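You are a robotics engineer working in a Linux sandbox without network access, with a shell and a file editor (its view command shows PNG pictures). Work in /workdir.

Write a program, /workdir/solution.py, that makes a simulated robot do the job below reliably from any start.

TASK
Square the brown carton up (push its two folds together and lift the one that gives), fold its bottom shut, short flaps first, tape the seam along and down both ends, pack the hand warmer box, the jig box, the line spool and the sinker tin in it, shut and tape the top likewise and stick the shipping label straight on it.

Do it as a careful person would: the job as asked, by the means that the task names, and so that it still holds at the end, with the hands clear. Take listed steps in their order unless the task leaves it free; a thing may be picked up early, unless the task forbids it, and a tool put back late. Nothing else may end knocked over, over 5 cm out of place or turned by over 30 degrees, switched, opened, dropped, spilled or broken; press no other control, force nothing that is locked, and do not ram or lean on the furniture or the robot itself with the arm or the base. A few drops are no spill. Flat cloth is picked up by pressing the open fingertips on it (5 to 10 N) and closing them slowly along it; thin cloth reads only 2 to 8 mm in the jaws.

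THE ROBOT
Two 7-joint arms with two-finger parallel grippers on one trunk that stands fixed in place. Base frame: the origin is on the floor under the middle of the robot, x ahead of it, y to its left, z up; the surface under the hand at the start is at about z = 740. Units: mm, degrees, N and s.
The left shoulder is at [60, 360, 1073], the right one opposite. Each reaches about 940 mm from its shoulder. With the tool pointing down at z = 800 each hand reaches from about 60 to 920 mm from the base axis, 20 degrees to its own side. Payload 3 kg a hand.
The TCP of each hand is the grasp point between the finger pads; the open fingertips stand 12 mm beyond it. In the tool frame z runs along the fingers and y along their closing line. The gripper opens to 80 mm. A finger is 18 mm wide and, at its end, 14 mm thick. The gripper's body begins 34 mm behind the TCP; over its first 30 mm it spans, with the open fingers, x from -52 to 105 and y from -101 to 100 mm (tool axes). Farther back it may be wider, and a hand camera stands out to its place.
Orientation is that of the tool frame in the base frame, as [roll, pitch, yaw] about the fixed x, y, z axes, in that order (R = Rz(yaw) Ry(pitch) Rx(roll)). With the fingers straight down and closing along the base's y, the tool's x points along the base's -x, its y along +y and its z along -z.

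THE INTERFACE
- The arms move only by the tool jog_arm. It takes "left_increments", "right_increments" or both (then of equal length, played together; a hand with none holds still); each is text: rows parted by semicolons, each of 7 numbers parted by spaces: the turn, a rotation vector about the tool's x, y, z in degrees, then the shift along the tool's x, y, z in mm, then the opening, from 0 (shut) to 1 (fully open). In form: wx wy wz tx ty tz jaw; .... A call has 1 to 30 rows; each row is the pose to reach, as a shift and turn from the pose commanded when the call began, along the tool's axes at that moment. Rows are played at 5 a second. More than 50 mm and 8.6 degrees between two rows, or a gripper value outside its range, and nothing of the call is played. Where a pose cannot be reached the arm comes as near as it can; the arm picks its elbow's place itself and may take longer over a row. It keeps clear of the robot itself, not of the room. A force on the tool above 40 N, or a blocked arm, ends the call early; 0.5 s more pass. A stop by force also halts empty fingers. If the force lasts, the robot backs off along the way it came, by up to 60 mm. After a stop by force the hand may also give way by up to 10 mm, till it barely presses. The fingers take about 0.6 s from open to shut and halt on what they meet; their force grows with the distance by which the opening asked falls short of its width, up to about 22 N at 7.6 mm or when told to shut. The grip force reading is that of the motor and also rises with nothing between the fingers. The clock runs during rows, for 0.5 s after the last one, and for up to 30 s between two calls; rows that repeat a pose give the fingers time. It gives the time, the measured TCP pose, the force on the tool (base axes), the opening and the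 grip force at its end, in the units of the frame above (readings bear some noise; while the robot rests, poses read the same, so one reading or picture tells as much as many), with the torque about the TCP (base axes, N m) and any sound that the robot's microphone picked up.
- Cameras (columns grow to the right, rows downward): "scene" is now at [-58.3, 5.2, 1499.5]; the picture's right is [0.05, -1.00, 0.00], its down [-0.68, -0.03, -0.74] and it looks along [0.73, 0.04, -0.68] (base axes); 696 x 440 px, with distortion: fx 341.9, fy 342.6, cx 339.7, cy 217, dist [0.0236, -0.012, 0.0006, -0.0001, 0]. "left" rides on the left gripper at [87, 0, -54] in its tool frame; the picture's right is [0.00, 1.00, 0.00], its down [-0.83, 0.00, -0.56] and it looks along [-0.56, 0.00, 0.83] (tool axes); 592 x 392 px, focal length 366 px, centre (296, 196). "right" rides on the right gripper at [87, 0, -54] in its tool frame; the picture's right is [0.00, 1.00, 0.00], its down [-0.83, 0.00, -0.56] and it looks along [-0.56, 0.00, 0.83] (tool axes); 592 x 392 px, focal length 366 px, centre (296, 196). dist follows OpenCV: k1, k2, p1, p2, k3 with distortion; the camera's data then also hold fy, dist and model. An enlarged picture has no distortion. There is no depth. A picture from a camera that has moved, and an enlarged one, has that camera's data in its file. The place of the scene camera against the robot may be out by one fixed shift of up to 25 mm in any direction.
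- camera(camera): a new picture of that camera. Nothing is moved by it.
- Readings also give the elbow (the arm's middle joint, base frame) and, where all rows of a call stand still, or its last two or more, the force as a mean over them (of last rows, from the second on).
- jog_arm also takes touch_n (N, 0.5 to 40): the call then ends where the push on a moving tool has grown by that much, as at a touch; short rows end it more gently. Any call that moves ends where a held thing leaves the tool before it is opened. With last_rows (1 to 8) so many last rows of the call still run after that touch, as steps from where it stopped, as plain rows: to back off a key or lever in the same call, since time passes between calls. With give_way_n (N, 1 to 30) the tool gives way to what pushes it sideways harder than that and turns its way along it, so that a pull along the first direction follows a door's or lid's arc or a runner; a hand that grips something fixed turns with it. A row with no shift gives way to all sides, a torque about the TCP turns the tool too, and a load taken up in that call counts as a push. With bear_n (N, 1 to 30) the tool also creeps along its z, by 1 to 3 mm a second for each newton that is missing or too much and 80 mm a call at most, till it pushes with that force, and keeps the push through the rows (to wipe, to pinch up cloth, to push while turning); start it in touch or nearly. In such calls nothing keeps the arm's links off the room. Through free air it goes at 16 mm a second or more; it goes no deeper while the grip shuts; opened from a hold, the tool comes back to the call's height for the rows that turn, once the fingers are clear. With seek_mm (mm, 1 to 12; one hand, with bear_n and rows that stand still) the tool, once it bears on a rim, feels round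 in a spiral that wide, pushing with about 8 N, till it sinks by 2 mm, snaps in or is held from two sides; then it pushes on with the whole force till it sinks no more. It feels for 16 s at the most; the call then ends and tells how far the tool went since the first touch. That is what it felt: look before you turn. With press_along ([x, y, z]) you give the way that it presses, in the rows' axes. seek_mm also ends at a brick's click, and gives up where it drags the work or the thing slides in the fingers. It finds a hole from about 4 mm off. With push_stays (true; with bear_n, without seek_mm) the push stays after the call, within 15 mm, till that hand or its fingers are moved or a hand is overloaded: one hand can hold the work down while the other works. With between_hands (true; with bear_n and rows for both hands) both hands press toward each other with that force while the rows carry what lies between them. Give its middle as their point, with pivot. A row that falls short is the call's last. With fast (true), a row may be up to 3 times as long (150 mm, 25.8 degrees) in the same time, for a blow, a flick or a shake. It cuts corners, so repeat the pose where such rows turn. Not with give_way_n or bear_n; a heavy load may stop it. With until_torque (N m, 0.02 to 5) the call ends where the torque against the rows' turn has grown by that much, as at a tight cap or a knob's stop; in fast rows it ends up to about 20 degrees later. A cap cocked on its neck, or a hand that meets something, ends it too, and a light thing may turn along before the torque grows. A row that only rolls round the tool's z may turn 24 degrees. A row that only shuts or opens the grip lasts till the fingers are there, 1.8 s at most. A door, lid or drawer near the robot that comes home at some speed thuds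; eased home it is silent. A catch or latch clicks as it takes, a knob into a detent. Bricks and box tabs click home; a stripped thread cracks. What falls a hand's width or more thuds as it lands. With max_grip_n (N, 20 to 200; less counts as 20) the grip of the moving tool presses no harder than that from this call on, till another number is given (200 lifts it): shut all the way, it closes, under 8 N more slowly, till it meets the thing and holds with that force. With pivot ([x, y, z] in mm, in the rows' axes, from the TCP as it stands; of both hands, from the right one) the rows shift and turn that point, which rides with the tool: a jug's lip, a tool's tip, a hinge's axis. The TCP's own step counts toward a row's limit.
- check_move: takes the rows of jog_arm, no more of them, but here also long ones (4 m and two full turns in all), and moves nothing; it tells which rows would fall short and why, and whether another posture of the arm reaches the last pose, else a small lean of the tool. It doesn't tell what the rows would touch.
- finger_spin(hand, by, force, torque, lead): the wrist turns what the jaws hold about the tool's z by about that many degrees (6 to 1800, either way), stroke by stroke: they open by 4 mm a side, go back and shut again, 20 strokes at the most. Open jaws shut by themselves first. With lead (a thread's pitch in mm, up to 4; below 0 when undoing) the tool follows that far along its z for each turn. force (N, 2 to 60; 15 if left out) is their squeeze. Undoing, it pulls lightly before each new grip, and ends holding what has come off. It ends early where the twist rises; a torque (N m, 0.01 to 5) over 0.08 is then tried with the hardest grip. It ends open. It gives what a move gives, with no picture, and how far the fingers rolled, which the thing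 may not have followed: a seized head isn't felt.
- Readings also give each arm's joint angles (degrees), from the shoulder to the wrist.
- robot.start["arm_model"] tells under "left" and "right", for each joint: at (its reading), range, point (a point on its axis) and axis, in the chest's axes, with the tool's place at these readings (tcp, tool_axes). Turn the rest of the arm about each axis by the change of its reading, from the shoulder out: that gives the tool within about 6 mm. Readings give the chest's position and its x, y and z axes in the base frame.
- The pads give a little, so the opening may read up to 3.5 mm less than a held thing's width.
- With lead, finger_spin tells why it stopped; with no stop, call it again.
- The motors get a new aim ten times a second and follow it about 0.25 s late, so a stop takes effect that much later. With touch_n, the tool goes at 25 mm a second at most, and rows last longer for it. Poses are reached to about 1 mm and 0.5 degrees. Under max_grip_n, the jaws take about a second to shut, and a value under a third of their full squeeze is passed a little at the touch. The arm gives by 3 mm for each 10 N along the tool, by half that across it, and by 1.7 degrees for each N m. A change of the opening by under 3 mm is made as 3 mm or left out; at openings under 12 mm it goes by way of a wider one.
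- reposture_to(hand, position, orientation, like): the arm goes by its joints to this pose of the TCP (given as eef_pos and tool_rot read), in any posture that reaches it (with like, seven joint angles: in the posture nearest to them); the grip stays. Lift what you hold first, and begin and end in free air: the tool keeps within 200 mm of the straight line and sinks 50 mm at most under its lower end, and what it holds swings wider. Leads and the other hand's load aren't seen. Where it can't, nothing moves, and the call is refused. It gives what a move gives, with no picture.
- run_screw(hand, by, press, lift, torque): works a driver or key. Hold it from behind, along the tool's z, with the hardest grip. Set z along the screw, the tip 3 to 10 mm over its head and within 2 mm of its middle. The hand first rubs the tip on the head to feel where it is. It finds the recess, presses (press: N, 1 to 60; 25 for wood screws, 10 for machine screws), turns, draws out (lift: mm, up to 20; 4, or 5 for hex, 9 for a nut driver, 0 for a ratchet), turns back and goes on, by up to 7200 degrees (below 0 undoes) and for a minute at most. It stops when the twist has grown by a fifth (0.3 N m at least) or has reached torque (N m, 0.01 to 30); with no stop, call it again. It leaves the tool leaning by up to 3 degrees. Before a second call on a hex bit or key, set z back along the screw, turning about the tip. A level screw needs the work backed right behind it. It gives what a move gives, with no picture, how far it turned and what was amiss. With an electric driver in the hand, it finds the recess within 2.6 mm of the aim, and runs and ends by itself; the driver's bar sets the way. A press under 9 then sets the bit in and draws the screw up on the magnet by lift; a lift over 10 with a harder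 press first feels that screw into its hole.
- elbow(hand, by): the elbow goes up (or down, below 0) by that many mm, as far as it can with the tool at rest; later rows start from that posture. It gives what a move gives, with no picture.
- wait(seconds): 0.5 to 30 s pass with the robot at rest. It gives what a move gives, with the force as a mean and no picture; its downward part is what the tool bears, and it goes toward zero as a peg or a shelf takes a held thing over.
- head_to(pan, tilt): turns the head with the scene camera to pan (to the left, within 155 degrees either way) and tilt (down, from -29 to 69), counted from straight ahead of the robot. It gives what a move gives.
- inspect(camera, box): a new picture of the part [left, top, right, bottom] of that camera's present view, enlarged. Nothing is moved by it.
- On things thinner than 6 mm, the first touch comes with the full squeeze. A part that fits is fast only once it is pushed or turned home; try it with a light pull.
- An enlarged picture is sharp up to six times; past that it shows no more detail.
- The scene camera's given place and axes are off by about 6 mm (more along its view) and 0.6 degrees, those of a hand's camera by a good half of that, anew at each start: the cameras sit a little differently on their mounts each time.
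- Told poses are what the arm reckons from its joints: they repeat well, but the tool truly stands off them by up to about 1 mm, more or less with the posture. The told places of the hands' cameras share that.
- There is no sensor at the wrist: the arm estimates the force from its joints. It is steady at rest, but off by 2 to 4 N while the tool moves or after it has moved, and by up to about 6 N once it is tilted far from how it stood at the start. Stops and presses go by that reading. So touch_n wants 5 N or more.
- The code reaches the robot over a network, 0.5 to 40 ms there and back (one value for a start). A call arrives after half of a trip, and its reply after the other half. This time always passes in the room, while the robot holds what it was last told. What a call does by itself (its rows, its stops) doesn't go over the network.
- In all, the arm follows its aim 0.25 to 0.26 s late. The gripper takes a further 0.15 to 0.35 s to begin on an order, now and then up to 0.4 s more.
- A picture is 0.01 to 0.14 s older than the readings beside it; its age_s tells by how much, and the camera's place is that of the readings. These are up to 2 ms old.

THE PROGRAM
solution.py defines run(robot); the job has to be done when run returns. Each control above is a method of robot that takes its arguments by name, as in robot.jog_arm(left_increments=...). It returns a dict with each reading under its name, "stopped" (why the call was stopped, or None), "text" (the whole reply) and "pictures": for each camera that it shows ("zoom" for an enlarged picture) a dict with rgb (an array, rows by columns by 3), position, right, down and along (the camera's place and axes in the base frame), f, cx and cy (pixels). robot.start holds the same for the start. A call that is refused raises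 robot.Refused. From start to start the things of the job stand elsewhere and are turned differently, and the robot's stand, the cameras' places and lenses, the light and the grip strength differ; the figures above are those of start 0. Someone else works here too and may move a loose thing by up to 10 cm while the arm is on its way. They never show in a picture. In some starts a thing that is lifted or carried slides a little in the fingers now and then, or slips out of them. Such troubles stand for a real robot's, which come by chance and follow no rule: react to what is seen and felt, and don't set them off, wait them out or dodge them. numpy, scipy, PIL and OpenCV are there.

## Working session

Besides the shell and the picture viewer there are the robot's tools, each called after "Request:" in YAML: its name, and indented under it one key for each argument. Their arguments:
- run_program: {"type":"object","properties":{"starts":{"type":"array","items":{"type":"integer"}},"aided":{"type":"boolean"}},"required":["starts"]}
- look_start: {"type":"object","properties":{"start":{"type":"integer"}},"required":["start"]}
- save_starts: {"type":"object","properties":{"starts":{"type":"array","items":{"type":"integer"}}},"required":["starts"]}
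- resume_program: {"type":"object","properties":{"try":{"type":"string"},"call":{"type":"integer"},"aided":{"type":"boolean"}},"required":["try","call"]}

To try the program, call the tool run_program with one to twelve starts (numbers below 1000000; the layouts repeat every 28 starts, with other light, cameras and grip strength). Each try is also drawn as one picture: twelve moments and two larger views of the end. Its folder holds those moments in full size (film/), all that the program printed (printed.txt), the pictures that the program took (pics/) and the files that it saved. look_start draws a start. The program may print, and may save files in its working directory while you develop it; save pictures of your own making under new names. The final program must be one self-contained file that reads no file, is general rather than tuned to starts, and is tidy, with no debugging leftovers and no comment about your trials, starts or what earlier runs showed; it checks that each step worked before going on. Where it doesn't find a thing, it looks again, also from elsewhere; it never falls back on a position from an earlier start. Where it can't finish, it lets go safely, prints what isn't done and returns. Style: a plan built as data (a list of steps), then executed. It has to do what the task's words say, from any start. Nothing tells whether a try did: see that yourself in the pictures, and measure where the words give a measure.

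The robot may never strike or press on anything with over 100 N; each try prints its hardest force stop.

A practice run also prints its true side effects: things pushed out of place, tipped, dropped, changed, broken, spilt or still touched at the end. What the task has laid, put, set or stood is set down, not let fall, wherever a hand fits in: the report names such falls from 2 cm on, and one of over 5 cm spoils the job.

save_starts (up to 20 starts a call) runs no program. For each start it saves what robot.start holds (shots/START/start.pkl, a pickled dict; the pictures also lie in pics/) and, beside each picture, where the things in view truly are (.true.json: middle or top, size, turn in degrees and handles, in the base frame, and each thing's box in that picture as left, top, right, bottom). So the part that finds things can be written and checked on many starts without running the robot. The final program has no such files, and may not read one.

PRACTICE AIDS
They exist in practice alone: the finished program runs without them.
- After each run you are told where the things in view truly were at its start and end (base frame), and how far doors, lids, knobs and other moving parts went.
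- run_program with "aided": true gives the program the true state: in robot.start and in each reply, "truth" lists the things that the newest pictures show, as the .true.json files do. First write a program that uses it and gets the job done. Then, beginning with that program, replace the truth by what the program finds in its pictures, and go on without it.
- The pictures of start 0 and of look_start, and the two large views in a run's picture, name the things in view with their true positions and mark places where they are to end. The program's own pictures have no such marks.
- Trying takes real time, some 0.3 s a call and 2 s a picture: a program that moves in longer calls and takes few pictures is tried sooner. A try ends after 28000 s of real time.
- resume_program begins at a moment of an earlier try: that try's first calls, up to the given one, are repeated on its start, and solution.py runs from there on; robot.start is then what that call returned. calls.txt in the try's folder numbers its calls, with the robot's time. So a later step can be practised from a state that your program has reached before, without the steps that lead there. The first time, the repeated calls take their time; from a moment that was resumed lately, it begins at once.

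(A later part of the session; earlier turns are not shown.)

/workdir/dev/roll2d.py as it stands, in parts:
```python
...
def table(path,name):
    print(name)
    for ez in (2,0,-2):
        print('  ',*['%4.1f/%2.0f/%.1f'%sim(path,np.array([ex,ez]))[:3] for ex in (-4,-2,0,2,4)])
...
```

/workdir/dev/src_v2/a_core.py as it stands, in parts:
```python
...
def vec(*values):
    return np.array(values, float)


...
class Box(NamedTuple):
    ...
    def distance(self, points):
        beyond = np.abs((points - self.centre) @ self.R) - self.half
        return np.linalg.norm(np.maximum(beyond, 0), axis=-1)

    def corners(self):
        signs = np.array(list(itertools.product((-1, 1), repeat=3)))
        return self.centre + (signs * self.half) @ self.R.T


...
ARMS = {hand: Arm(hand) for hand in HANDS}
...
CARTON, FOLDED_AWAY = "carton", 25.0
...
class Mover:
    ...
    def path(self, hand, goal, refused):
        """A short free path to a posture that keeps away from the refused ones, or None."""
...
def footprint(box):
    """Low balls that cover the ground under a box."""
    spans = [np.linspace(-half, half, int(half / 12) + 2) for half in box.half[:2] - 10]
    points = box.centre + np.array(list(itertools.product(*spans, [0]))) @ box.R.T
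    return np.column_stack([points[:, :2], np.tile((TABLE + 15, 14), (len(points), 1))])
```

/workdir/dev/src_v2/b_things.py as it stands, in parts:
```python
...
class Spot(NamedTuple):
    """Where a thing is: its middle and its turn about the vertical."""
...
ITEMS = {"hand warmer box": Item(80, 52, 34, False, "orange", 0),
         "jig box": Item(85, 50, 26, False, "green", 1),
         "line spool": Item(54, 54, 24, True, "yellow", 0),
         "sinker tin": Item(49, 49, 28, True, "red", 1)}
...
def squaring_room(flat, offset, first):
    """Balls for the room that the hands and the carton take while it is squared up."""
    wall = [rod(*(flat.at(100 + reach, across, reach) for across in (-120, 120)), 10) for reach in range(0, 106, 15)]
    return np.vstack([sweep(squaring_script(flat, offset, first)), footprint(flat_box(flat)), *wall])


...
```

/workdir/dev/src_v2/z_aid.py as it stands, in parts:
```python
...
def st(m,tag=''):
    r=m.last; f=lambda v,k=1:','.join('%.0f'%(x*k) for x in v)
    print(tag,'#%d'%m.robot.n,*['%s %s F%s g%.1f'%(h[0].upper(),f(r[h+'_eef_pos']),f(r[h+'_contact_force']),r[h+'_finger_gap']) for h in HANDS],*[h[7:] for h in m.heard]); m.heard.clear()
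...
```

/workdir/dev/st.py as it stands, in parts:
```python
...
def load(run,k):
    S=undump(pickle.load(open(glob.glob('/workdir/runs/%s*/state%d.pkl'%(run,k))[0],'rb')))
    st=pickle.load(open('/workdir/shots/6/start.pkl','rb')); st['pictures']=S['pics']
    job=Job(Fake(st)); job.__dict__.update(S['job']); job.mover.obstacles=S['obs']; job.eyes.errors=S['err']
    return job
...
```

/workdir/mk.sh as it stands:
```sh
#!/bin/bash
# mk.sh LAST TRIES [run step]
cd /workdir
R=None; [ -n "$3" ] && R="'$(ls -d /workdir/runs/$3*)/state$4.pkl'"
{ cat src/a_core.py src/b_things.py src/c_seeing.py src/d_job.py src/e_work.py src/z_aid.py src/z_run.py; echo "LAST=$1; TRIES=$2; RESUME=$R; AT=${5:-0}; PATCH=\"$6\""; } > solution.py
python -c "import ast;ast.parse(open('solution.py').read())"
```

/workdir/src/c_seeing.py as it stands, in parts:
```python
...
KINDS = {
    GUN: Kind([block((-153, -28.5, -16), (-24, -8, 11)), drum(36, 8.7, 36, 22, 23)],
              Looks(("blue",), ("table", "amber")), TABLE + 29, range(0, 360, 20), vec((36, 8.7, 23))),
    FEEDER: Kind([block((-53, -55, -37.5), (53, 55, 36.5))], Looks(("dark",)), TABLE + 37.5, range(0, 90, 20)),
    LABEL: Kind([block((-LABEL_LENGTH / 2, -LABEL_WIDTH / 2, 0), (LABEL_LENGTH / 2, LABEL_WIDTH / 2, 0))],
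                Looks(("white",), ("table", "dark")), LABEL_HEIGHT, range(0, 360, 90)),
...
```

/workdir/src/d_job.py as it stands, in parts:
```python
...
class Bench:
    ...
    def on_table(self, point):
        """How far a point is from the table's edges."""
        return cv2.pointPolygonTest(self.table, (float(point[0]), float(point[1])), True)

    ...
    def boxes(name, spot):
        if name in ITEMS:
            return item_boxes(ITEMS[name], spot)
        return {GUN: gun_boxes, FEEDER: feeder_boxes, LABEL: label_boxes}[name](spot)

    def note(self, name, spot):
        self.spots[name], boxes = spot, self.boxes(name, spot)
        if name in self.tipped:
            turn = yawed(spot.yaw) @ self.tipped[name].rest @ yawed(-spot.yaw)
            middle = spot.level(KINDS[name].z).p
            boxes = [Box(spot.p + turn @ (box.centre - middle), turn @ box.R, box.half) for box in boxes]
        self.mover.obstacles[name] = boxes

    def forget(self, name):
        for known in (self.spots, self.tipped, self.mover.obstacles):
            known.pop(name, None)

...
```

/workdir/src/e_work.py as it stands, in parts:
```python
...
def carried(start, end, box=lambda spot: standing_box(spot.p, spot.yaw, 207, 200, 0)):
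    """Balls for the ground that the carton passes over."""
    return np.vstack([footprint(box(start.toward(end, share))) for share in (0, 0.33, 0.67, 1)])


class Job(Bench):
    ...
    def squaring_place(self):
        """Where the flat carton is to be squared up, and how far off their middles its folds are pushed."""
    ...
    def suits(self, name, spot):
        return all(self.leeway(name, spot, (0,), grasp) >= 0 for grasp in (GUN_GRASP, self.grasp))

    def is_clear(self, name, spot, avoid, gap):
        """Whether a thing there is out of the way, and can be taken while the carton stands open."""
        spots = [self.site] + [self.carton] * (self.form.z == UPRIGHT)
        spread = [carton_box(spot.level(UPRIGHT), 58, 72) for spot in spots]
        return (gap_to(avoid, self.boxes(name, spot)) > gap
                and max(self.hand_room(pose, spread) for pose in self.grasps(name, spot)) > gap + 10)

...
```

Request:
run_program:
  starts: [80,81,82,83,84,85,86,87,88,89,90,91]

```text
start 80: the program ran to its end; ended at 1056 s after 615 calls; force stops 0; side effects: hand warmer box was let fall 2 cm into its place; jig box was let fall 3 cm into its place; line spool was let fall 3 cm into its place; sinker tin was let fall 2 cm into its place; picture: runs/090_start80/film.png
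truly, at the start (base frame, mm): brown carton middle [700.0, -125.0, 742.0], turned -90.0 degrees; hand warmer box middle [691.0, 70.0, 757.0], turned 82.0 degrees; brown carton inside top [655.0, -125.0, 818.0], turned -90.0 degrees; jig box middle [596.0, 176.0, 753.0], turned 173.0 degrees; line spool middle [637.0, 269.0, 752.0], turned -166.0 degrees; sinker tin middle [747.0, 210.0, 754.0], turned -57.0 degrees; shipping label middle [877.0, 53.0, 815.0], turned -110.0 degrees; brown carton back bottom flap middle [611.0, -275.0, 751.0], turned to 0.0 degrees (shut 90.0, open 0.0); brown carton right bottom flap middle [615.0, -300.0, 744.0], turned to -0.0 degrees (shut 90.0, open 0.0); brown carton back wall middle [700.0, -275.0, 751.0], turned to 178.0 degrees (shut 90.0, open 0.0); brown carton front bottom flap middle [611.0, -125.0, 742.0], turned to 0.0 degrees (shut 90.0, open 0.0); brown carton left bottom flap middle [615.0, -100.0, 748.0], turned to 0.0 degrees (shut 90.0, open 0.0); brown carton left wall middle [700.0, -100.0, 748.0], turned to 2.0 degrees (shut 90.0, open 0.0); brown carton back top flap middle [789.0, -275.0, 751.0], turned to 0.0 degrees (shut 90.0, open 0.0); brown carton front top flap middle [789.0, -125.0, 742.0], turned to 0.0 degrees (shut 90.0, open 0.0); brown carton left top flap middle [785.0, -100.0, 748.0], turned to 0.0 degrees (shut 90.0, open 0.0)
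truly, at the end (base frame, mm): brown carton middle [699.0, -22.0, 792.0], turned -61.0 degrees; shipping label middle [658.0, -42.0, 845.0], turned -152.0 degrees
truly, parts that move: brown carton back bottom flap turns from 90 (shut) to 0 (open) degrees: 0 at the start, -2.9 to 90.3 on the way, 90 at the end; brown carton right bottom flap turns from 90 (shut) to 0 (open) degrees: -0 at the start, -0 to 141 on the way, 89.7 at the end; brown carton back wall turns from 90 (shut) to 0 (open) degrees: 178 at the start, 45 to 178 on the way, 90.5 at the end; brown carton front bottom flap turns from 90 (shut) to 0 (open) degrees: 0 at the start, 0 to 90.3 on the way, 90 at the end; brown carton left bottom flap turns from 90 (shut) to 0 (open) degrees: 0 at the start, 0 to 142.6 on the way, 89.7 at the end; brown carton left wall turns from 90 (shut) to 0 (open) degrees: 2 at the start, 2 to 135.1 on the way, 89.5 at the end; brown carton back top flap turns from 90 (shut) to 0 (open) degrees: 0 at the start, -86.8 to 90.3 on the way, 90 at the end; brown carton front top flap turns from 90 (shut) to 0 (open) degrees: 0 at the start, -84.5 to 90.3 on the way, 90.3 at the end
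The carton is packed, taped and labelled.

start 81: the program ran to its end; ended at 1184 s after 698 calls; force stops 0; side effects: jig box was let fall 2 cm into its place; line spool was let fall 2 cm into its place; picture: runs/090_start81/film.png
truly, at the start (base frame, mm): brown carton middle [650.0, -225.0, 742.0], turned -90.0 degrees; hand warmer box middle [687.0, 31.0, 757.0], turned -14.0 degrees; brown carton inside top [605.0, -225.0, 818.0], turned -90.0 degrees; jig box middle [529.0, -49.0, 753.0], turned 86.0 degrees; line spool middle [629.0, 149.0, 752.0], turned 80.0 degrees; sinker tin middle [641.0, -85.0, 754.0], turned -7.0 degrees; shipping label middle [818.0, -4.0, 815.0], turned -81.0 degrees; brown carton back bottom flap middle [561.0, -375.0, 751.0], turned to 0.0 degrees (shut 90.0, open 0.0); brown carton back wall middle [650.0, -375.0, 751.0], turned to 178.0 degrees (shut 90.0, open 0.0); brown carton front bottom flap middle [561.0, -225.0, 742.0], turned to 0.0 degrees (shut 90.0, open 0.0); brown carton left bottom flap middle [565.0, -200.0, 748.0], turned to 0.0 degrees (shut 90.0, open 0.0); brown carton left wall middle [650.0, -200.0, 748.0], turned to 2.0 degrees (shut 90.0, open 0.0); brown carton back top flap middle [739.0, -375.0, 751.0], turned to 0.0 degrees (shut 90.0, open 0.0); brown carton front top flap middle [739.0, -225.0, 742.0], turned to 0.0 degrees (shut 90.0, open 0.0); brown carton left top flap middle [735.0, -200.0, 748.0], turned to 0.0 degrees (shut 90.0, open 0.0)
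truly, at the end (base frame, mm): brown carton middle [672.0, -185.0, 792.0], turned -81.0 degrees; shipping label middle [625.0, -191.0, 845.0], turned -171.0 degrees; brown carton right top flap middle [606.0, -261.0, 839.0], turned to 89.9 degrees (shut 90.0, open 0.0); brown carton back top flap middle [558.0, -206.0, 843.0], turned to 90.1 degrees (shut 90.0, open 0.0)
truly, parts that move: brown carton back bottom flap turns from 90 (shut) to 0 (open) degrees: 0 at the start, -2.8 to 90.3 on the way, 90 at the end; brown carton back wall turns from 90 (shut) to 0 (open) degrees: 178 at the start, 45 to 178 on the way, 90.6 at the end; brown carton front bottom flap turns from 90 (shut) to 0 (open) degrees: 0 at the start, 0 to 90.3 on the way, 90 at the end; brown carton left bottom flap turns from 90 (shut) to 0 (open) degrees: 0 at the start, 0 to 144.2 on the way, 89.7 at the end; brown carton left wall turns from 90 (shut) to 0 (open) degrees: 2 at the start, 2 to 135.1 on the way, 89.4 at the end; brown carton back top flap turns from 90 (shut) to 0 (open) degrees: 0 at the start, -87.3 to 90.3 on the way, 90.1 at the end; brown carton front top flap turns from 90 (shut) to 0 (open) degrees: 0 at the start, -84.3 to 90.3 on the way, 90.2 at the end; brown carton left top flap turns from 90 (shut) to 0 (open) degrees: 0 at the start, -80.5 to 138.7 on the way, 89.9 at the end
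square the carton up: stopped in row 4 (left hand): the held thing left the tool; the commanded pose is now the measured one
The carton is packed, taped and labelled.

start 82: the program ran to its end; ended at 1102 s after 639 calls; force stops 0; side effects: hand warmer box was let fall 2 cm into its place; jig box was let fall 2 cm into its place; line spool was let fall 2 cm into its place; sinker tin was let fall 3 cm into its place; picture: runs/090_start82/film.png
truly, at the start (base frame, mm): brown carton middle [650.0, -225.0, 742.0], turned -90.0 degrees; hand warmer box middle [541.0, 37.0, 757.0], turned 82.0 degrees; brown carton inside top [605.0, -225.0, 818.0], turned -90.0 degrees; jig box middle [514.0, -87.0, 753.0], turned -20.0 degrees; line spool middle [627.0, 211.0, 752.0], turned 9.0 degrees; sinker tin middle [638.0, -79.0, 754.0], turned 121.0 degrees; shipping label middle [748.0, 86.0, 815.0], turned -55.0 degrees; brown carton back bottom flap middle [561.0, -375.0, 751.0], turned to 0.0 degrees (shut 90.0, open 0.0); brown carton back wall middle [650.0, -375.0, 751.0], turned to 178.0 degrees (shut 90.0, open 0.0); brown carton front bottom flap middle [561.0, -225.0, 742.0], turned to 0.0 degrees (shut 90.0, open 0.0); brown carton left bottom flap middle [565.0, -200.0, 748.0], turned to 0.0 degrees (shut 90.0, open 0.0); brown carton left wall middle [650.0, -200.0, 748.0], turned to 2.0 degrees (shut 90.0, open 0.0); label feeder middle [770.0, 101.0, 777.0], turned -55.0 degrees; brown carton back top flap middle [739.0, -375.0, 751.0], turned to 0.0 degrees (shut 90.0, open 0.0); brown carton front top flap middle [739.0, -225.0, 742.0], turned to 0.0 degrees (shut 90.0, open 0.0); brown carton left top flap middle [735.0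, -200.0, 748.0], turned to 0.0 degrees (shut 90.0, open 0.0)
truly, at the end (base frame, mm): shipping label middle [685.0, -144.0, 845.0], turned -151.0 degrees
truly, parts that move: brown carton back bottom flap turns from 90 (shut) to 0 (open) degrees: 0 at the start, -2.9 to 90.3 on the way, 90 at the end; brown carton back wall turns from 90 (shut) to 0 (open) degrees: 178 at the start, 45 to 178 on the way, 90.7 at the end; brown carton front bottom flap turns from 90 (shut) to 0 (open) degrees: 0 at the start, 0 to 90.3 on the way, 90 at the end; brown carton left bottom flap turns from 90 (shut) to 0 (open) degrees: 0 at the start, 0 to 144.1 on the way, 89.7 at the end; brown carton left wall turns from 90 (shut) to 0 (open) degrees: 2 at the start, 2 to 135.1 on the way, 89.3 at the end; brown carton back top flap turns from 90 (shut) to 0 (open) degrees: 0 at the start, -87.2 to 90.3 on the way, 90 at the end; brown carton front top flap turns from 90 (shut) to 0 (open) degrees: 0 at the start, -85.9 to 90.3 on the way, 90.2 at the end; brown carton left top flap turns from 90 (shut) to 0 (open) degrees: 0 at the start, -81 to 138.6 on the way, 89.9 at the end
The carton is packed, taped and labelled.

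start 83: the program ran to its end; ended at 1045 s after 600 calls; force stops 0; side effects: hand warmer box was let fall 2 cm into its place; jig box was let fall 2 cm into its place; line spool was let fall 3 cm into its place; sinker tin was let fall 3 cm into its place; picture: runs/090_start83/film.png
truly, at the start (base frame, mm): brown carton middle [650.0, -125.0, 742.0], turned -90.0 degrees; hand warmer box middle [675.0, 42.0, 757.0], turned 176.0 degrees; brown carton inside top [605.0, -125.0, 818.0], turned -90.0 degrees; jig box middle [544.0, 34.0, 753.0], turned 88.0 degrees; line spool middle [620.0, 134.0, 752.0], turned -83.0 degrees; sinker tin middle [605.0, 306.0, 754.0], turned 86.0 degrees; shipping label middle [801.0, 129.0, 815.0], turned -105.0 degrees; brown carton back bottom flap middle [561.0, -275.0, 751.0], turned to 0.0 degrees (shut 90.0, open 0.0); brown carton front bottom flap middle [561.0, -125.0, 742.0], turned to 0.0 degrees (shut 90.0, open 0.0); brown carton back wall middle [650.0, -275.0, 751.0], turned to 178.0 degrees (shut 90.0, open 0.0); brown carton left bottom flap middle [565.0, -100.0, 748.0], turned to 0.0 degrees (shut 90.0, open 0.0); brown carton left wall middle [650.0, -100.0, 748.0], turned to 2.0 degrees (shut 90.0, open 0.0); brown carton back top flap middle [739.0, -275.0, 751.0], turned to 0.0 degrees (shut 90.0, open 0.0); brown carton front top flap middle [739.0, -125.0, 742.0], turned to 0.0 degrees (shut 90.0, open 0.0); brown carton left top flap middle [735.0, -100.0, 748.0], turned to 0.0 degrees (shut 90.0, open 0.0); label feeder middle [826.0, 122.0, 777.0], turned -105.0 degrees
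truly, at the end (base frame, mm): brown carton middle [661.0, -16.0, 792.0], turned -62.0 degrees; shipping label middle [622.0, -39.0, 845.0], turned -152.0 degrees
truly, parts that move: brown carton back bottom flap turns from 90 (shut) to 0 (open) degrees: 0 at the start, -2.9 to 90.3 on the way, 90 at the end; brown carton front bottom flap turns from 90 (shut) to 0 (open) degrees: 0 at the start, 0 to 90.3 on the way, 90 at the end; brown carton back wall turns from 90 (shut) to 0 (open) degrees: 178 at the start, 45 to 178 on the way, 90.7 at the end; brown carton left bottom flap turns from 90 (shut) to 0 (open) degrees: 0 at the start, 0 to 142.7 on the way, 89.7 at the end; brown carton left wall turns from 90 (shut) to 0 (open) degrees: 2 at the start, 2 to 135.1 on the way, 89.3 at the end; brown carton back top flap turns from 90 (shut) to 0 (open) degrees: 0 at the start, -87.3 to 90.3 on the way, 90.1 at the end; brown carton front top flap turns from 90 (shut) to 0 (open) degrees: 0 at the start, -85.8 to 90.3 on the way, 90.3 at the end; brown carton left top flap turns from 90 (shut) to 0 (open) degrees: 0 at the start, -81 to 138.7 on the way, 90 at the end
The carton is packed, taped and labelled.

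start 84: the program ran to its end; ended at 1108 s after 644 calls; force stops 0; side effects: line spool was let fall 3 cm into its place; sinker tin was let fall 3 cm into its place; picture: runs/090_start84/film.png
truly, at the start (base frame, mm): brown carton middle [750.0, -175.0, 742.0], turned -90.0 degrees; hand warmer box middle [611.0, 194.0, 757.0], turned 17.0 degrees; brown carton inside top [705.0, -175.0, 818.0], turned -90.0 degrees; jig box middle [848.0, 223.0, 753.0], turned -110.0 degrees; line spool middle [742.0, 150.0, 752.0], turned -27.0 degrees; sinker tin middle [672.0, -3.0, 754.0], turned -27.0 degrees; shipping label middle [858.0, 48.0, 815.0], turned -84.0 degrees; brown carton left bottom flap middle [665.0, -150.0, 748.0], turned to 0.0 degrees (shut 90.0, open 0.0); brown carton front bottom flap middle [661.0, -175.0, 742.0], turned to 0.0 degrees (shut 90.0, open 0.0); brown carton back bottom flap middle [661.0, -325.0, 751.0], turned to 0.0 degrees (shut 90.0, open 0.0); brown carton left wall middle [750.0, -150.0, 748.0], turned to 2.0 degrees (shut 90.0, open 0.0); label feeder middle [884.0, 51.0, 777.0], turned -84.0 degrees; brown carton back wall middle [750.0, -325.0, 751.0], turned to 178.0 degrees (shut 90.0, open 0.0)
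truly, at the end (base frame, mm): brown carton middle [768.0, -128.0, 792.0], turned -70.0 degrees; shipping label middle [723.0, -143.0, 845.0], turned -161.0 degrees
truly, parts that move: brown carton left bottom flap turns from 90 (shut) to 0 (open) degrees: 0 at the start, 0 to 141.7 on the way, 89.7 at the end; brown carton front bottom flap turns from 90 (shut) to 0 (open) degrees: 0 at the start, 0 to 90.3 on the way, 90 at the end; brown carton back bottom flap turns from 90 (shut) to 0 (open) degrees: 0 at the start, -3 to 90.3 on the way, 90 at the end; brown carton left wall turns from 90 (shut) to 0 (open) degrees: 2 at the start, 2 to 135.1 on the way, 89.6 at the end; brown carton back wall turns from 90 (shut) to 0 (open) degrees: 178 at the start, 45 to 178 on the way, 90.4 at the end; brown carton left top flap turns from 90 (shut) to 0 (open) degrees: 0 at the start, -80.5 to 138.5 on the way, 89.9 at the end; brown carton front top flap turns from 90 (shut) to 0 (open) degrees: 0 at the start, -84.1 to 90.3 on the way, 90.2 at the end; brown carton right bottom flap turns from 90 (shut) to 0 (open) degrees: -0 at the start, -0 to 143.4 on the way, 89.7 at the end
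The carton is packed, taped and labelled.

start 85: the program ran to its end; ended at 1123 s after 657 calls; force stops 0; side effects: jig box was let fall 2 cm into its place; sinker tin was let fall 2 cm into its place; picture: runs/090_start85/film.png
truly, at the start (base frame, mm): brown carton middle [720.0, -203.0, 742.0], turned -100.0 degrees; hand warmer box middle [801.0, 170.0, 757.0], turned 7.0 degrees; brown carton inside top [676.0, -195.0, 818.0], turned -100.0 degrees; jig box middle [557.0, -24.0, 753.0], turned -173.0 degrees; line spool middle [656.0, 238.0, 752.0], turned -60.0 degrees; sinker tin middle [668.0, 31.0, 754.0], turned 74.0 degrees; shipping label middle [840.0, -2.0, 815.0], turned -76.0 degrees; brown carton back bottom flap middle [606.0, -334.0, 751.0], turned to 0.0 degrees (shut 90.0, open 0.0); brown carton front bottom flap middle [633.0, -187.0, 742.0], turned to 0.0 degrees (shut 90.0, open 0.0); brown carton right bottom flap middle [605.0, -360.0, 744.0], turned to -0.0 degrees (shut 90.0, open 0.0); brown carton left bottom flap middle [641.0, -163.0, 748.0], turned to 0.0 degrees (shut 90.0, open 0.0); brown carton back wall middle [694.0, -350.0, 751.0], turned to 178.0 degrees (shut 90.0, open 0.0); brown carton left wall middle [725.0, -178.0, 748.0], turned to 2.0 degrees (shut 90.0, open 0.0); brown carton back top flap middle [781.0, -366.0, 751.0], turned to 0.0 degrees (shut 90.0, open 0.0); brown carton left top flap middle [808.0, -193.0, 748.0], turned to 0.0 degrees (shut 90.0, open 0.0); brown carton front top flap middle [808.0, -218.0, 742.0], turned to 0.0 degrees (shut 90.0, open 0.0)
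truly, at the end (base frame, mm): brown carton middle [749.0, -183.0, 792.0], turned -71.0 degrees; shipping label middle [705.0, -200.0, 845.0], turned -160.0 degrees
truly, parts that move: brown carton back bottom flap turns from 90 (shut) to 0 (open) degrees: 0 at the start, -2.9 to 90.3 on the way, 90 at the end; brown carton front bottom flap turns from 90 (shut) to 0 (open) degrees: 0 at the start, 0 to 90.3 on the way, 90 at the end; brown carton right bottom flap turns from 90 (shut) to 0 (open) degrees: -0 at the start, -0 to 141.5 on the way, 89.7 at the end; brown carton left bottom flap turns from 90 (shut) to 0 (open) degrees: 0 at the start, 0 to 146.3 on the way, 89.7 at the end; brown carton back wall turns from 90 (shut) to 0 (open) degrees: 178 at the start, 45 to 178 on the way, 90.6 at the end; brown carton left wall turns from 90 (shut) to 0 (open) degrees: 2 at the start, 2 to 135.1 on the way, 89.4 at the end; brown carton back top flap turns from 90 (shut) to 0 (open) degrees: 0 at the start, -88 to 90.3 on the way, 90 at the end; brown carton left top flap turns from 90 (shut) to 0 (open) degrees: 0 at the start, -81.1 to 138.7 on the way, 89.9 at the end
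The carton is packed, taped and labelled.

start 86: the program ran to its end; ended at 1122 s after 646 calls; force stops 0; side effects: jig box was let fall 2 cm into its place; sinker tin was let fall 2 cm into its place; picture: runs/090_start86/film.png
truly, at the start (base frame, mm): brown carton middle [700.0, -175.0, 742.0], turned -90.0 degrees; hand warmer box middle [741.0, 0.0, 757.0], turned -15.0 degrees; brown carton inside top [655.0, -175.0, 818.0], turned -90.0 degrees; jig box middle [578.0, -2.0, 753.0], turned -19.0 degrees; line spool middle [732.0, 141.0, 752.0], turned 130.0 degrees; sinker tin middle [624.0, 101.0, 754.0], turned -124.0 degrees; shipping label middle [880.0, 47.0, 815.0], turned -60.0 degrees; brown carton front bottom flap middle [611.0, -175.0, 742.0], turned to 0.0 degrees (shut 90.0, open 0.0); brown carton left bottom flap middle [615.0, -150.0, 748.0], turned to 0.0 degrees (shut 90.0, open 0.0); brown carton back bottom flap middle [611.0, -325.0, 751.0], turned to 0.0 degrees (shut 90.0, open 0.0); brown carton right bottom flap middle [615.0, -350.0, 744.0], turned to -0.0 degrees (shut 90.0, open 0.0); brown carton left wall middle [700.0, -150.0, 748.0], turned to 2.0 degrees (shut 90.0, open 0.0); brown carton back wall middle [700.0, -325.0, 751.0], turned to 178.0 degrees (shut 90.0, open 0.0); brown carton left top flap middle [785.0, -150.0, 748.0], turned to 0.0 degrees (shut 90.0, open 0.0); brown carton front top flap middle [789.0, -175.0, 742.0], turned to 0.0 degrees (shut 90.0, open 0.0); brown carton back top flap middle [789.0, -325.0, 751.0], turned to 0.0 degrees (shut 90.0, open 0.0)
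truly, at the end (base frame, mm): brown carton middle [750.0, -192.0, 792.0], turned -90.0 degrees; shipping label middle [703.0, -191.0, 845.0], turned 180.0 degrees
truly, parts that move: brown carton front bottom flap turns from 90 (shut) to 0 (open) degrees: 0 at the start, 0 to 90.3 on the way, 90 at the end; brown carton left bottom flap turns from 90 (shut) to 0 (open) degrees: 0 at the start, 0 to 141.4 on the way, 89.7 at the end; brown carton back bottom flap turns from 90 (shut) to 0 (open) degrees: 0 at the start, -2.9 to 90.3 on the way, 90 at the end; brown carton right bottom flap turns from 90 (shut) to 0 (open) degrees: -0 at the start, -0 to 140.2 on the way, 89.7 at the end; brown carton left wall turns from 90 (shut) to 0 (open) degrees: 2 at the start, 2 to 135.1 on the way, 89.4 at the end; brown carton back wall turns from 90 (shut) to 0 (open) degrees: 178 at the start, 45 to 178 on the way, 90.6 at the end; brown carton left top flap turns from 90 (shut) to 0 (open) degrees: 0 at the start, -80.1 to 138.7 on the way, 89.9 at the end; brown carton front top flap turns from 90 (shut) to 0 (open) degrees: 0 at the start, -84.5 to 90.3 on the way, 90.2 at the end
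The carton is packed, taped and labelled.

start 87: the program ran to its end; ended at 1133 s after 685 calls; force stops 0; side effects: jig box was let fall 2 cm into its place; sinker tin was let fall 3 cm into its place; picture: runs/090_start87/film.png
truly, at the start (base frame, mm): brown carton middle [680.0, -193.0, 742.0], turned -91.0 degrees; hand warmer box middle [614.0, -12.0, 757.0], turned -22.0 degrees; brown carton inside top [635.0, -192.0, 818.0], turned -91.0 degrees; jig box middle [824.0, 158.0, 753.0], turned -8.0 degrees; line spool middle [620.0, 108.0, 752.0], turned -127.0 degrees; sinker tin middle [564.0, 214.0, 754.0], turned -3.0 degrees; shipping label middle [887.0, 15.0, 815.0], turned -76.0 degrees; brown carton back bottom flap middle [589.0, -341.0, 751.0], turned to 0.0 degrees (shut 90.0, open 0.0); brown carton right bottom flap middle [592.0, -367.0, 744.0], turned to -0.0 degrees (shut 90.0, open 0.0); brown carton front bottom flap middle [591.0, -191.0, 742.0], turned to 0.0 degrees (shut 90.0, open 0.0); brown carton left bottom flap middle [595.0, -166.0, 748.0], turned to 0.0 degrees (shut 90.0, open 0.0); brown carton back wall middle [677.0, -343.0, 751.0], turned to 178.0 degrees (shut 90.0, open 0.0); brown carton left wall middle [680.0, -168.0, 748.0], turned to 2.0 degrees (shut 90.0, open 0.0)
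truly, at the end (base frame, mm): brown carton middle [705.0, -180.0, 792.0], turned -70.0 degrees; shipping label middle [662.0, -194.0, 845.0], turned -161.0 degrees; brown carton back top flap middle [596.0, -219.0, 843.0], turned to 90.0 degrees (shut 90.0, open 0.0)
truly, parts that move: brown carton back bottom flap turns from 90 (shut) to 0 (open) degrees: 0 at the start, -2.9 to 90.3 on the way, 90 at the end; brown carton right bottom flap turns from 90 (shut) to 0 (open) degrees: -0 at the start, -0 to 143.7 on the way, 89.7 at the end; brown carton front bottom flap turns from 90 (shut) to 0 (open) degrees: 0 at the start, 0 to 90.3 on the way, 90 at the end; brown carton left bottom flap turns from 90 (shut) to 0 (open) degrees: 0 at the start, 0 to 141.6 on the way, 89.7 at the end; brown carton back wall turns from 90 (shut) to 0 (open) degrees: 178 at the start, 45 to 178 on the way, 90.4 at the end; brown carton left wall turns from 90 (shut) to 0 (open) degrees: 2 at the start, 2 to 135.1 on the way, 89.6 at the end; brown carton left top flap turns from 90 (shut) to 0 (open) degrees: 0 at the start, -80.6 to 138.6 on the way, 89.9 at the end; brown carton front top flap turns from 90 (shut) to 0 (open) degrees: 0 at the start, -85.7 to 90.3 on the way, 90.2 at the end
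pack the hand warmer box: stopped in row 4 (left hand): the held thing left the tool; the commanded pose is now the measured one
tape the top: stopped in row 4 (right hand): the held thing left the tool; the commanded pose is now the measured one
The carton is packed, taped and labelled.

start 88: the program ran to its end; ended at 1170 s after 695 calls; force stops 0; side effects: sinker tin was let fall 3 cm into its place; picture: runs/090_start88/film.png
truly, at the start (base frame, mm): brown carton middle [700.0, -225.0, 742.0], turned -90.0 degrees; hand warmer box middle [580.0, 122.0, 757.0], turned 11.0 degrees; brown carton inside top [655.0, -225.0, 818.0], turned -90.0 degrees; jig box middle [649.0, -49.0, 753.0], turned -124.0 degrees; line spool middle [784.0, 137.0, 752.0], turned 129.0 degrees; sinker tin middle [675.0, 191.0, 754.0], turned 10.0 degrees; shipping label middle [839.0, -30.0, 815.0], turned -77.0 degrees; brown carton left bottom flap middle [615.0, -200.0, 748.0], turned to 0.0 degrees (shut 90.0, open 0.0); brown carton front bottom flap middle [611.0, -225.0, 742.0], turned to 0.0 degrees (shut 90.0, open 0.0); brown carton back bottom flap middle [611.0, -375.0, 751.0], turned to 0.0 degrees (shut 90.0, open 0.0); brown carton left wall middle [700.0, -200.0, 748.0], turned to 2.0 degrees (shut 90.0, open 0.0); brown carton right bottom flap middle [615.0, -400.0, 744.0], turned to -0.0 degrees (shut 90.0, open 0.0); brown carton back wall middle [700.0, -375.0, 751.0], turned to 178.0 degrees (shut 90.0, open 0.0); brown carton left top flap middle [785.0, -200.0, 748.0], turned to 0.0 degrees (shut 90.0, open 0.0); brown carton front top flap middle [789.0, -225.0, 742.0], turned to 0.0 degrees (shut 90.0, open 0.0); brown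 carton back top flap middle [789.0, -375.0, 751.0], turned to 0.0 degrees (shut 90.0, open 0.0)
truly, at the end (base frame, mm): brown carton middle [721.0, 107.0, 792.0], turned -112.0 degrees; shipping label middle [680.0, 125.0, 845.0], turned 158.0 degrees; brown carton back top flap middle [613.0, 149.0, 843.0], turned to 89.9 degrees (shut 90.0, open 0.0)
truly, parts that move: brown carton left bottom flap turns from 90 (shut) to 0 (open) degrees: 0 at the start, 0 to 142.4 on the way, 89.7 at the end; brown carton front bottom flap turns from 90 (shut) to 0 (open) degrees: 0 at the start, 0 to 90.3 on the way, 90 at the end; brown carton back bottom flap turns from 90 (shut) to 0 (open) degrees: 0 at the start, -2.9 to 90.3 on the way, 90 at the end; brown carton left wall turns from 90 (shut) to 0 (open) degrees: 2 at the start, 2 to 135.1 on the way, 89.4 at the end; brown carton right bottom flap turns from 90 (shut) to 0 (open) degrees: -0 at the start, -0 to 143.8 on the way, 89.7 at the end; brown carton back wall turns from 90 (shut) to 0 (open) degrees: 178 at the start, 45 to 178 on the way, 90.6 at the end; brown carton left top flap turns from 90 (shut) to 0 (open) degrees: 0 at the start, -80.7 to 138.6 on the way, 89.9 at the end; brown carton front top flap turns from 90 (shut) to 0 (open) degrees: 0 at the start, -84.4 to 90.3 on the way, 90.2 at the end
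tape the bottom: stopped in row 4 (right hand): the held thing left the tool; the commanded pose is now the measured one
The carton is packed, taped and labelled.

start 89: the program ran to its end; ended at 183 s after 155 calls; force stops 0; side effects: parcel sinkers is still touched; picture: runs/090_start89/film.png
truly, at the start (base frame, mm): brown carton middle [700.0, -275.0, 742.0], turned -90.0 degrees; hand warmer box middle [671.0, 143.0, 757.0], turned 179.0 degrees; brown carton inside top [655.0, -275.0, 818.0], turned -90.0 degrees; jig box middle [562.0, -116.0, 753.0], turned -97.0 degrees; line spool middle [578.0, 75.0, 752.0], turned 61.0 degrees; sinker tin middle [748.0, -6.0, 754.0], turned 147.0 degrees; shipping label middle [878.0, -162.0, 815.0], turned -89.0 degrees; brown carton back bottom flap middle [611.0, -425.0, 751.0], turned to 0.0 degrees (shut 90.0, open 0.0); brown carton left bottom flap middle [615.0, -250.0, 748.0], turned to 0.0 degrees (shut 90.0, open 0.0); brown carton front bottom flap middle [611.0, -275.0, 742.0], turned to 0.0 degrees (shut 90.0, open 0.0); brown carton back wall middle [700.0, -425.0, 751.0], turned to 178.0 degrees (shut 90.0, open 0.0); brown carton left wall middle [700.0, -250.0, 748.0], turned to 2.0 degrees (shut 90.0, open 0.0); brown carton back top flap middle [789.0, -425.0, 751.0], turned to 0.0 degrees (shut 90.0, open 0.0); brown carton left top flap middle [785.0, -250.0, 748.0], turned to 0.0 degrees (shut 90.0, open 0.0); brown carton front top flap middle [789.0, -275.0, 742.0], turned to 0.0 degrees (shut 90.0, open 0.0)
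truly, at the end (base frame, mm): brown carton middle [700.0, -275.0, 742.0], turned -90.0 degrees; hand warmer box middle [720.0, 239.0, 757.0], turned 90.0 degrees; brown carton inside top [655.0, -275.0, 818.0], turned -90.0 degrees; jig box middle [560.0, 299.0, 753.0], turned -90.0 degrees; line spool middle [560.0, 200.0, 752.0], turned 51.0 degrees; sinker tin middle [468.0, 378.0, 1185.0], turned 74.0 degrees; shipping label middle [878.0, -162.0, 815.0], turned -89.0 degrees
truly, parts that move: brown carton back bottom flap turns from 90 (shut) to 0 (open) degrees: 0 at the start, 0 to 0 on the way, 0 at the end; brown carton left bottom flap turns from 90 (shut) to 0 (open) degrees: 0 at the start, 0 to 0 on the way, 0 at the end; brown carton front bottom flap turns from 90 (shut) to 0 (open) degrees: 0 at the start, 0 to 0 on the way, 0 at the end; brown carton back wall turns from 90 (shut) to 0 (open) degrees: 178 at the start, 178 to 178 on the way, 178 at the end; brown carton left wall turns from 90 (shut) to 0 (open) degrees: 2 at the start, 2 to 2 on the way, 2 at the end; brown carton back top flap turns from 90 (shut) to 0 (open) degrees: 0 at the start, 0 to 0 on the way, 0 at the end; brown carton left top flap turns from 90 (shut) to 0 (open) degrees: 0 at the start, 0 to 0 on the way, 0 at the end; brown carton front top flap turns from 90 (shut) to 0 (open) degrees: 0 at the start, 0 to 0 on the way, 0 at the end
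square the carton up: stopped in row 4 (left hand): the held thing left the tool; the commanded pose is now the measured one
square the carton up: there is no free place for the sinker tin
square the carton up: there is no free place for the sinker tin
square the carton up: there is no free place for the sinker tin
square the carton up: there is no free place for the sinker tin
square the carton up: there is no free place for the sinker tin
square the carton up: there is no free place for the sinker tin
square the carton up: there is no free place for the sinker tin
Not done: square the carton up; stand it bottom up; fold the short bottom flaps; fold the long bottom flaps; tape the bottom; lay it on its side; stand it upright; bend the short top flaps apart; bend the long top flaps apart; pack the hand warmer box; pack the jig box; pack the line spool; pack the sinker tin; fold the short top flaps; fold the long top flaps; tape the top; stick the label on; put the tape gun back

start 90: the program ran to its end; ended at 1114 s after 650 calls; force stops 0; side effects: hand warmer box was let fall 2 cm into its place; jig box was let fall 2 cm into its place; sinker tin was let fall 3 cm into its place; picture: runs/090_start90/film.png
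truly, at the start (base frame, mm): brown carton middle [700.0, -125.0, 742.0], turned -90.0 degrees; hand warmer box middle [706.0, 147.0, 757.0], turned -56.0 degrees; brown carton inside top [655.0, -125.0, 818.0], turned -90.0 degrees; jig box middle [606.0, 281.0, 753.0], turned 141.0 degrees; line spool middle [577.0, 178.0, 752.0], turned -171.0 degrees; sinker tin middle [710.0, 272.0, 754.0], turned -8.0 degrees; shipping label middle [851.0, 89.0, 815.0], turned -100.0 degrees; brown carton back bottom flap middle [611.0, -275.0, 751.0], turned to 0.0 degrees (shut 90.0, open 0.0); brown carton right bottom flap middle [615.0, -300.0, 744.0], turned to -0.0 degrees (shut 90.0, open 0.0); brown carton back wall middle [700.0, -275.0, 751.0], turned to 178.0 degrees (shut 90.0, open 0.0); brown carton front bottom flap middle [611.0, -125.0, 742.0], turned to 0.0 degrees (shut 90.0, open 0.0); brown carton left bottom flap middle [615.0, -100.0, 748.0], turned to 0.0 degrees (shut 90.0, open 0.0); brown carton left wall middle [700.0, -100.0, 748.0], turned to 2.0 degrees (shut 90.0, open 0.0); brown carton back top flap middle [789.0, -275.0, 751.0], turned to 0.0 degrees (shut 90.0, open 0.0); brown carton front top flap middle [789.0, -125.0, 742.0], turned to 0.0 degrees (shut 90.0, open 0.0); brown carton left top flap middle [785.0, -100.0, 748.0], turned to 0.0 degrees (shut 90.0, open 0.0)
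truly, at the end (base frame, mm): brown carton middle [695.0, -25.0, 792.0], turned -61.0 degrees; shipping label middle [655.0, -47.0, 845.0], turned -152.0 degrees
truly, parts that move: brown carton back bottom flap turns from 90 (shut) to 0 (open) degrees: 0 at the start, -2.9 to 90.3 on the way, 90 at the end; brown carton right bottom flap turns from 90 (shut) to 0 (open) degrees: -0 at the start, -0 to 142.2 on the way, 89.7 at the end; brown carton back wall turns from 90 (shut) to 0 (open) degrees: 178 at the start, 45 to 178 on the way, 90.6 at the end; brown carton front bottom flap turns from 90 (shut) to 0 (open) degrees: 0 at the start, 0 to 90.3 on the way, 90 at the end; brown carton left bottom flap turns from 90 (shut) to 0 (open) degrees: 0 at the start, 0 to 141.8 on the way, 89.7 at the end; brown carton left wall turns from 90 (shut) to 0 (open) degrees: 2 at the start, 2 to 135.1 on the way, 89.4 at the end; brown carton back top flap turns from 90 (shut) to 0 (open) degrees: 0 at the start, -87.1 to 90.3 on the way, 90.1 at the end; brown carton front top flap turns from 90 (shut) to 0 (open) degrees: 0 at the start, -85.2 to 90.3 on the way, 90.3 at the end
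pack the hand warmer box: stopped in row 4 (left hand): the held thing left the tool; the commanded pose is now the measured one
The carton is packed, taped and labelled.

start 91: the program ran to its end; ended at 1059 s after 615 calls; force stops 0; side effects: hand warmer box was let fall 2 cm into its place; jig box was let fall 2 cm into its place; line spool was let fall 3 cm into its place; sinker tin was let fall 3 cm into its place; picture: runs/090_start91/film.png
truly, at the start (base frame, mm): brown carton middle [700.0, -175.0, 742.0], turned -90.0 degrees; hand warmer box middle [740.0, -1.0, 757.0], turned -17.0 degrees; brown carton inside top [655.0, -175.0, 818.0], turned -90.0 degrees; jig box middle [606.0, 30.0, 753.0], turned -114.0 degrees; line spool middle [702.0, 122.0, 752.0], turned -131.0 degrees; sinker tin middle [656.0, 227.0, 754.0], turned 165.0 degrees; shipping label middle [845.0, 105.0, 815.0], turned -96.0 degrees; brown carton back bottom flap middle [611.0, -325.0, 751.0], turned to 0.0 degrees (shut 90.0, open 0.0); brown carton back wall middle [700.0, -325.0, 751.0], turned to 178.0 degrees (shut 90.0, open 0.0); brown carton front bottom flap middle [611.0, -175.0, 742.0], turned to 0.0 degrees (shut 90.0, open 0.0); brown carton left bottom flap middle [615.0, -150.0, 748.0], turned to 0.0 degrees (shut 90.0, open 0.0); brown carton left wall middle [700.0, -150.0, 748.0], turned to 2.0 degrees (shut 90.0, open 0.0); brown carton back top flap middle [789.0, -325.0, 751.0], turned to 0.0 degrees (shut 90.0, open 0.0); brown carton front top flap middle [789.0, -175.0, 742.0], turned to 0.0 degrees (shut 90.0, open 0.0); brown carton left top flap middle [785.0, -150.0, 748.0], turned to 0.0 degrees (shut 90.0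, open 0.0); blue tape gun middle [711.0, -601.0, 769.0], turned -4.0 degrees
truly, at the end (base frame, mm): brown carton middle [698.0, -19.0, 792.0], turned -61.0 degrees; shipping label middle [654.0, -40.0, 845.0], turned -151.0 degrees
truly, parts that move: brown carton back bottom flap turns from 90 (shut) to 0 (open) degrees: 0 at the start, -2.9 to 90.3 on the way, 90 at the end; brown carton back wall turns from 90 (shut) to 0 (open) degrees: 178 at the start, 45 to 178 on the way, 90.2 at the end; brown carton front bottom flap turns from 90 (shut) to 0 (open) degrees: 0 at the start, 0 to 90.3 on the way, 90 at the end; brown carton left bottom flap turns from 90 (shut) to 0 (open) degrees: 0 at the start, 0 to 139.9 on the way, 89.7 at the end; brown carton left wall turns from 90 (shut) to 0 (open) degrees: 2 at the start, 2 to 135.1 on the way, 89.8 at the end; brown carton back top flap turns from 90 (shut) to 0 (open) degrees: 0 at the start, -86.7 to 90.3 on the way, 90.1 at the end; brown carton front top flap turns from 90 (shut) to 0 (open) degrees: 0 at the start, -84.7 to 90.3 on the way, 90.3 at the end; brown carton left top flap turns from 90 (shut) to 0 (open) degrees: 0 at the start, -81 to 138.6 on the way, 90 at the end
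The carton is packed, taped and labelled.
```

View /workdir/runs/090_start89/film.png

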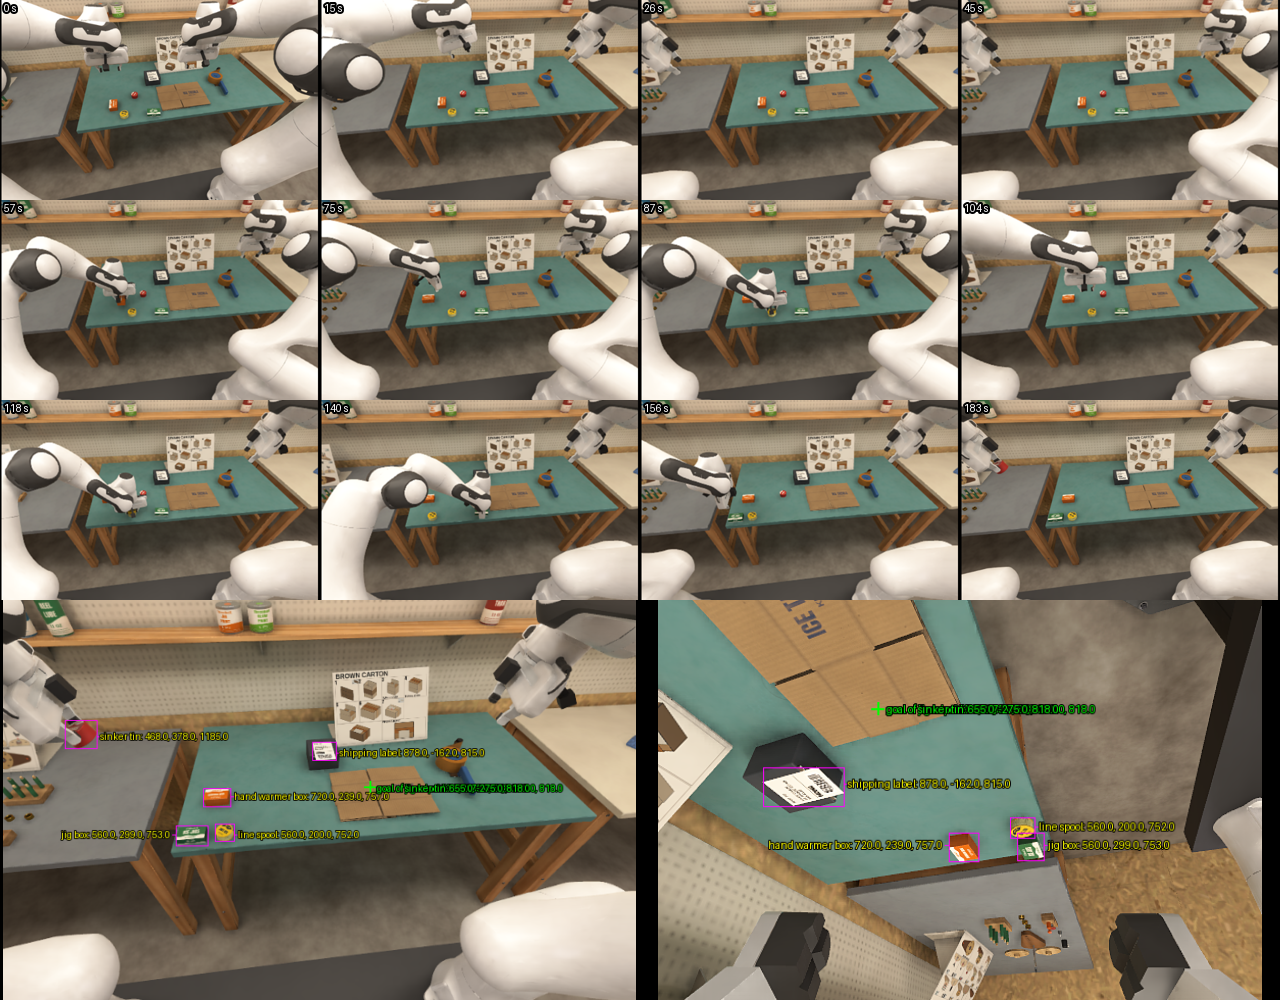

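```bash
cd /workdir && cat dev/st.py; ls -d runs/*_start5 runs/*_start33 runs/*_start61; grep -n "def item_boxes" -A6 src/b_things.py; grep -n "def carton_box" -A8 src/b_things.py; grep -n "def footprint" -A10 src/*.py | head -30
```

```text
import sys,glob; sys.path.insert(0,'/workdir')
exec(open('/workdir/solution.py').read())
class Fake:
    Refused=Exception
    def __init__(s,start): s.start=start; s.now={}
    def say(s,*a): pass
def load(run,k):
    S=undump(pickle.load(open(glob.glob('/workdir/runs/%s*/state%d.pkl'%(run,k))[0],'rb')))
    st=pickle.load(open('/workdir/shots/6/start.pkl','rb')); st['pictures']=S['pics']
    job=Job(Fake(st)); job.__dict__.update(S['job']); job.mover.obstacles=S['obs']; job.eyes.errors=S['err']
    return job
def pic(f):
    import json; from PIL import Image
    d=json.load(open(f[:-4]+'.json')); d['rgb']=np.array(Image.open(f).convert('RGB')); return d
runs/061_start5
runs/063_start5
runs/080_start33
runs/085_start61
75:def item_boxes(item, spot):
76-    if item.round:
77-        return [standing_box(spot.p, yaw, item.length * 0.92, item.width * 0.4, item.height)
78-                for yaw in (0, 45, 90, 135)]
79-    return [standing_box(spot.p, spot.yaw, item.length, item.width, item.height)]
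80-
81-
90:def carton_box(carton, flaps=FLAP, spread=0.0):
91-    height = carton.p[2] + LONG_CREASE + flaps - TABLE
92-    return standing_box(carton.p, carton.yaw, 207 + 2 * spread, 157 + 2 * spread, height)
93-
94-
95-# ---------------------------------------------------------------- scripts of poses
96-
97-def together(pairs, **options):
98-    left, right = zip(*pairs)
src/a_core.py:631:def footprint(box):
src/a_core.py-632-    """Low balls that cover the ground under a box."""
src/a_core.py-633-    spans = [np.linspace(-half, half, int(half / 12) + 2) for half in box.half[:2] - 10]
src/a_core.py-634-    points = box.centre + np.array(list(itertools.product(*spans, [0]))) @ box.R.T
src/a_core.py-635-    return np.column_stack([points[:, :2], np.tile((TABLE + 15, 14), (len(points), 1))])
```

```bash
cd /workdir && ./mk.sh 99 8 && cat > dev/free.py <<'E'
import sys; sys.path.insert(0,'/workdir/dev')
exec(open('/workdir/dev/st.py').read())
job=load('085_start61',2)
print(job.site, job.table.round())
for n,s in (('hand warmer box',(720,239,90)),('jig box',(560,299,-90)),('line spool',(560,200,0))):
    job.note(n,Spot(vec(s[0],s[1],KINDS[n].z),s[2]))
name='sinker tin'; job.forget(name)
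place,offset,els=job.squaring_place(); print(place,offset,els)
avoid=np.vstack([job.reserved,squaring_room(place,offset,0),footprint(job.extent)]+([carried(job.carton,place,flat_box)] if els else []))
others=[(box,75 if key in ITEMS else 125) for key,boxes in job.mover.obstacles.items() if key not in (name,CARTON) for box in boxes]
sh=ARMS['left'].shoulder
for x in range(920,499,-20):
    row=''
    for y in range(380,-41,-20):
        spot=Spot(vec(x,y,KINDS[name].z),0); boxes=job.boxes(name,spot)
        if not all(job.on_table(c)>15 for b in boxes for c in b.corners()): c='t'
        elif not job.is_clear(name,spot,avoid,5): c='#'
        elif not job.is_clear(name,spot,avoid,20): c='+'
        elif not all(b.distance(spot.p)>r-25 for b,r in others): c='O'
        elif not all(b.distance(spot.p)>r for b,r in others): c='o'
        elif not job.suits(name,spot): c='s'
        elif math.dist((x,y),sh[:2])>=770: c='r'
        else: c='.'
        row+=c+' '
    print(x,row)
print({k:v for k,v in ITEMS.items()})
E
time python dev/free.py
```

```text
Spot(p=array([630., -60.,   0.]), yaw=np.float64(120.22222222222223)) [[ 1214. -1040.]
 [ 1189. -1043.]
 [ 1098. -1049.]
 [  781. -1052.]
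 [  504.  -854.]
 [  502.  -778.]
 [  502.  -646.]
 [  502.  -515.]
 [  504.  -109.]
 [  505.   137.]
 [  507.   336.]
 [  508.   350.]
 [  513.   355.]
 [  520.   360.]
 [  525.   362.]
 [  530.   363.]
 [  550.   364.]
 [  559.   364.]
 [  602.   364.]
 [  915.   361.]
 [ 1149.   358.]
 [ 1214.   356.]
 [ 1229.   356.]
 [ 1234.   348.]
 [ 1235.   312.]
 [ 1235.   270.]
 [ 1224.  -801.]
 [ 1223.  -860.]
 [ 1220.  -986.]]
Spot(p=array([ 671.40332029, -276.10796013,  740.        ]), yaw=np.float64(90.0016166513251)) 0 True
920 t t t s s s s s s s s s s s s s s s o o O O 
900 t t t s s s s s s s s s s s s s s s o o O O 
880 t t t s s s s s s s s s s s s s s s o o O + 
860 t t t s s s s s s s s s s s s s s s o + # # 
840 t t t r r r r r r r s s s s s s s + + # # # 
820 t t t . . o o o o o r r r r s s + # # # # # 
800 t t t o o o o o o o o o r r + # # # # # # # 
780 t t t o O O O O O O O o + + # # # # # # # # 
760 t t t O O O O O O O + + # # # # # # # # # # 
740 t t t O O O O O O + + # # # # # # # # # # # 
720 t t t O O O O O + # # # # # # # # # # # # # 
700 t t t O O O O O + # # # # # # # # # # # # # 
680 t t t O O O O O + # # # # # # # # # # # # # 
660 t t t o O O O O + # # # # # # # # # # # # # 
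640 t t t o o o o + # # # # # # # # # # # # # # 
620 t t t O O O O O + # # # # # # # # # # # # # 
600 t t t O O O O O + # # # # # # # # # # # # # 
580 t t t O O O O O O + # # # # # # # # # # # # 
560 t t t O O O O O O O # # # # # # # # # # # # 
540 t t t t t t t t t t t t t t t t t t t t t t 
520 t t t t t t t t t t t t t t t t t t t t t t 
500 t t t t t t t t t t t t t t t t t t t t t t 
{'hand warmer box': Item(length=80, width=52, height=34, round=False, colour='orange', row=0), 'jig box': Item(length=85, width=50, height=26, round=False, colour='green', row=1), 'line spool': Item(length=54, width=54, height=24, round=True, colour='yellow', row=0), 'sinker tin': Item(length=49, width=49, height=28, round=True, colour='red', row=1)}
real	0m5.653s
user	0m5.673s
sys	0m0.104s
```

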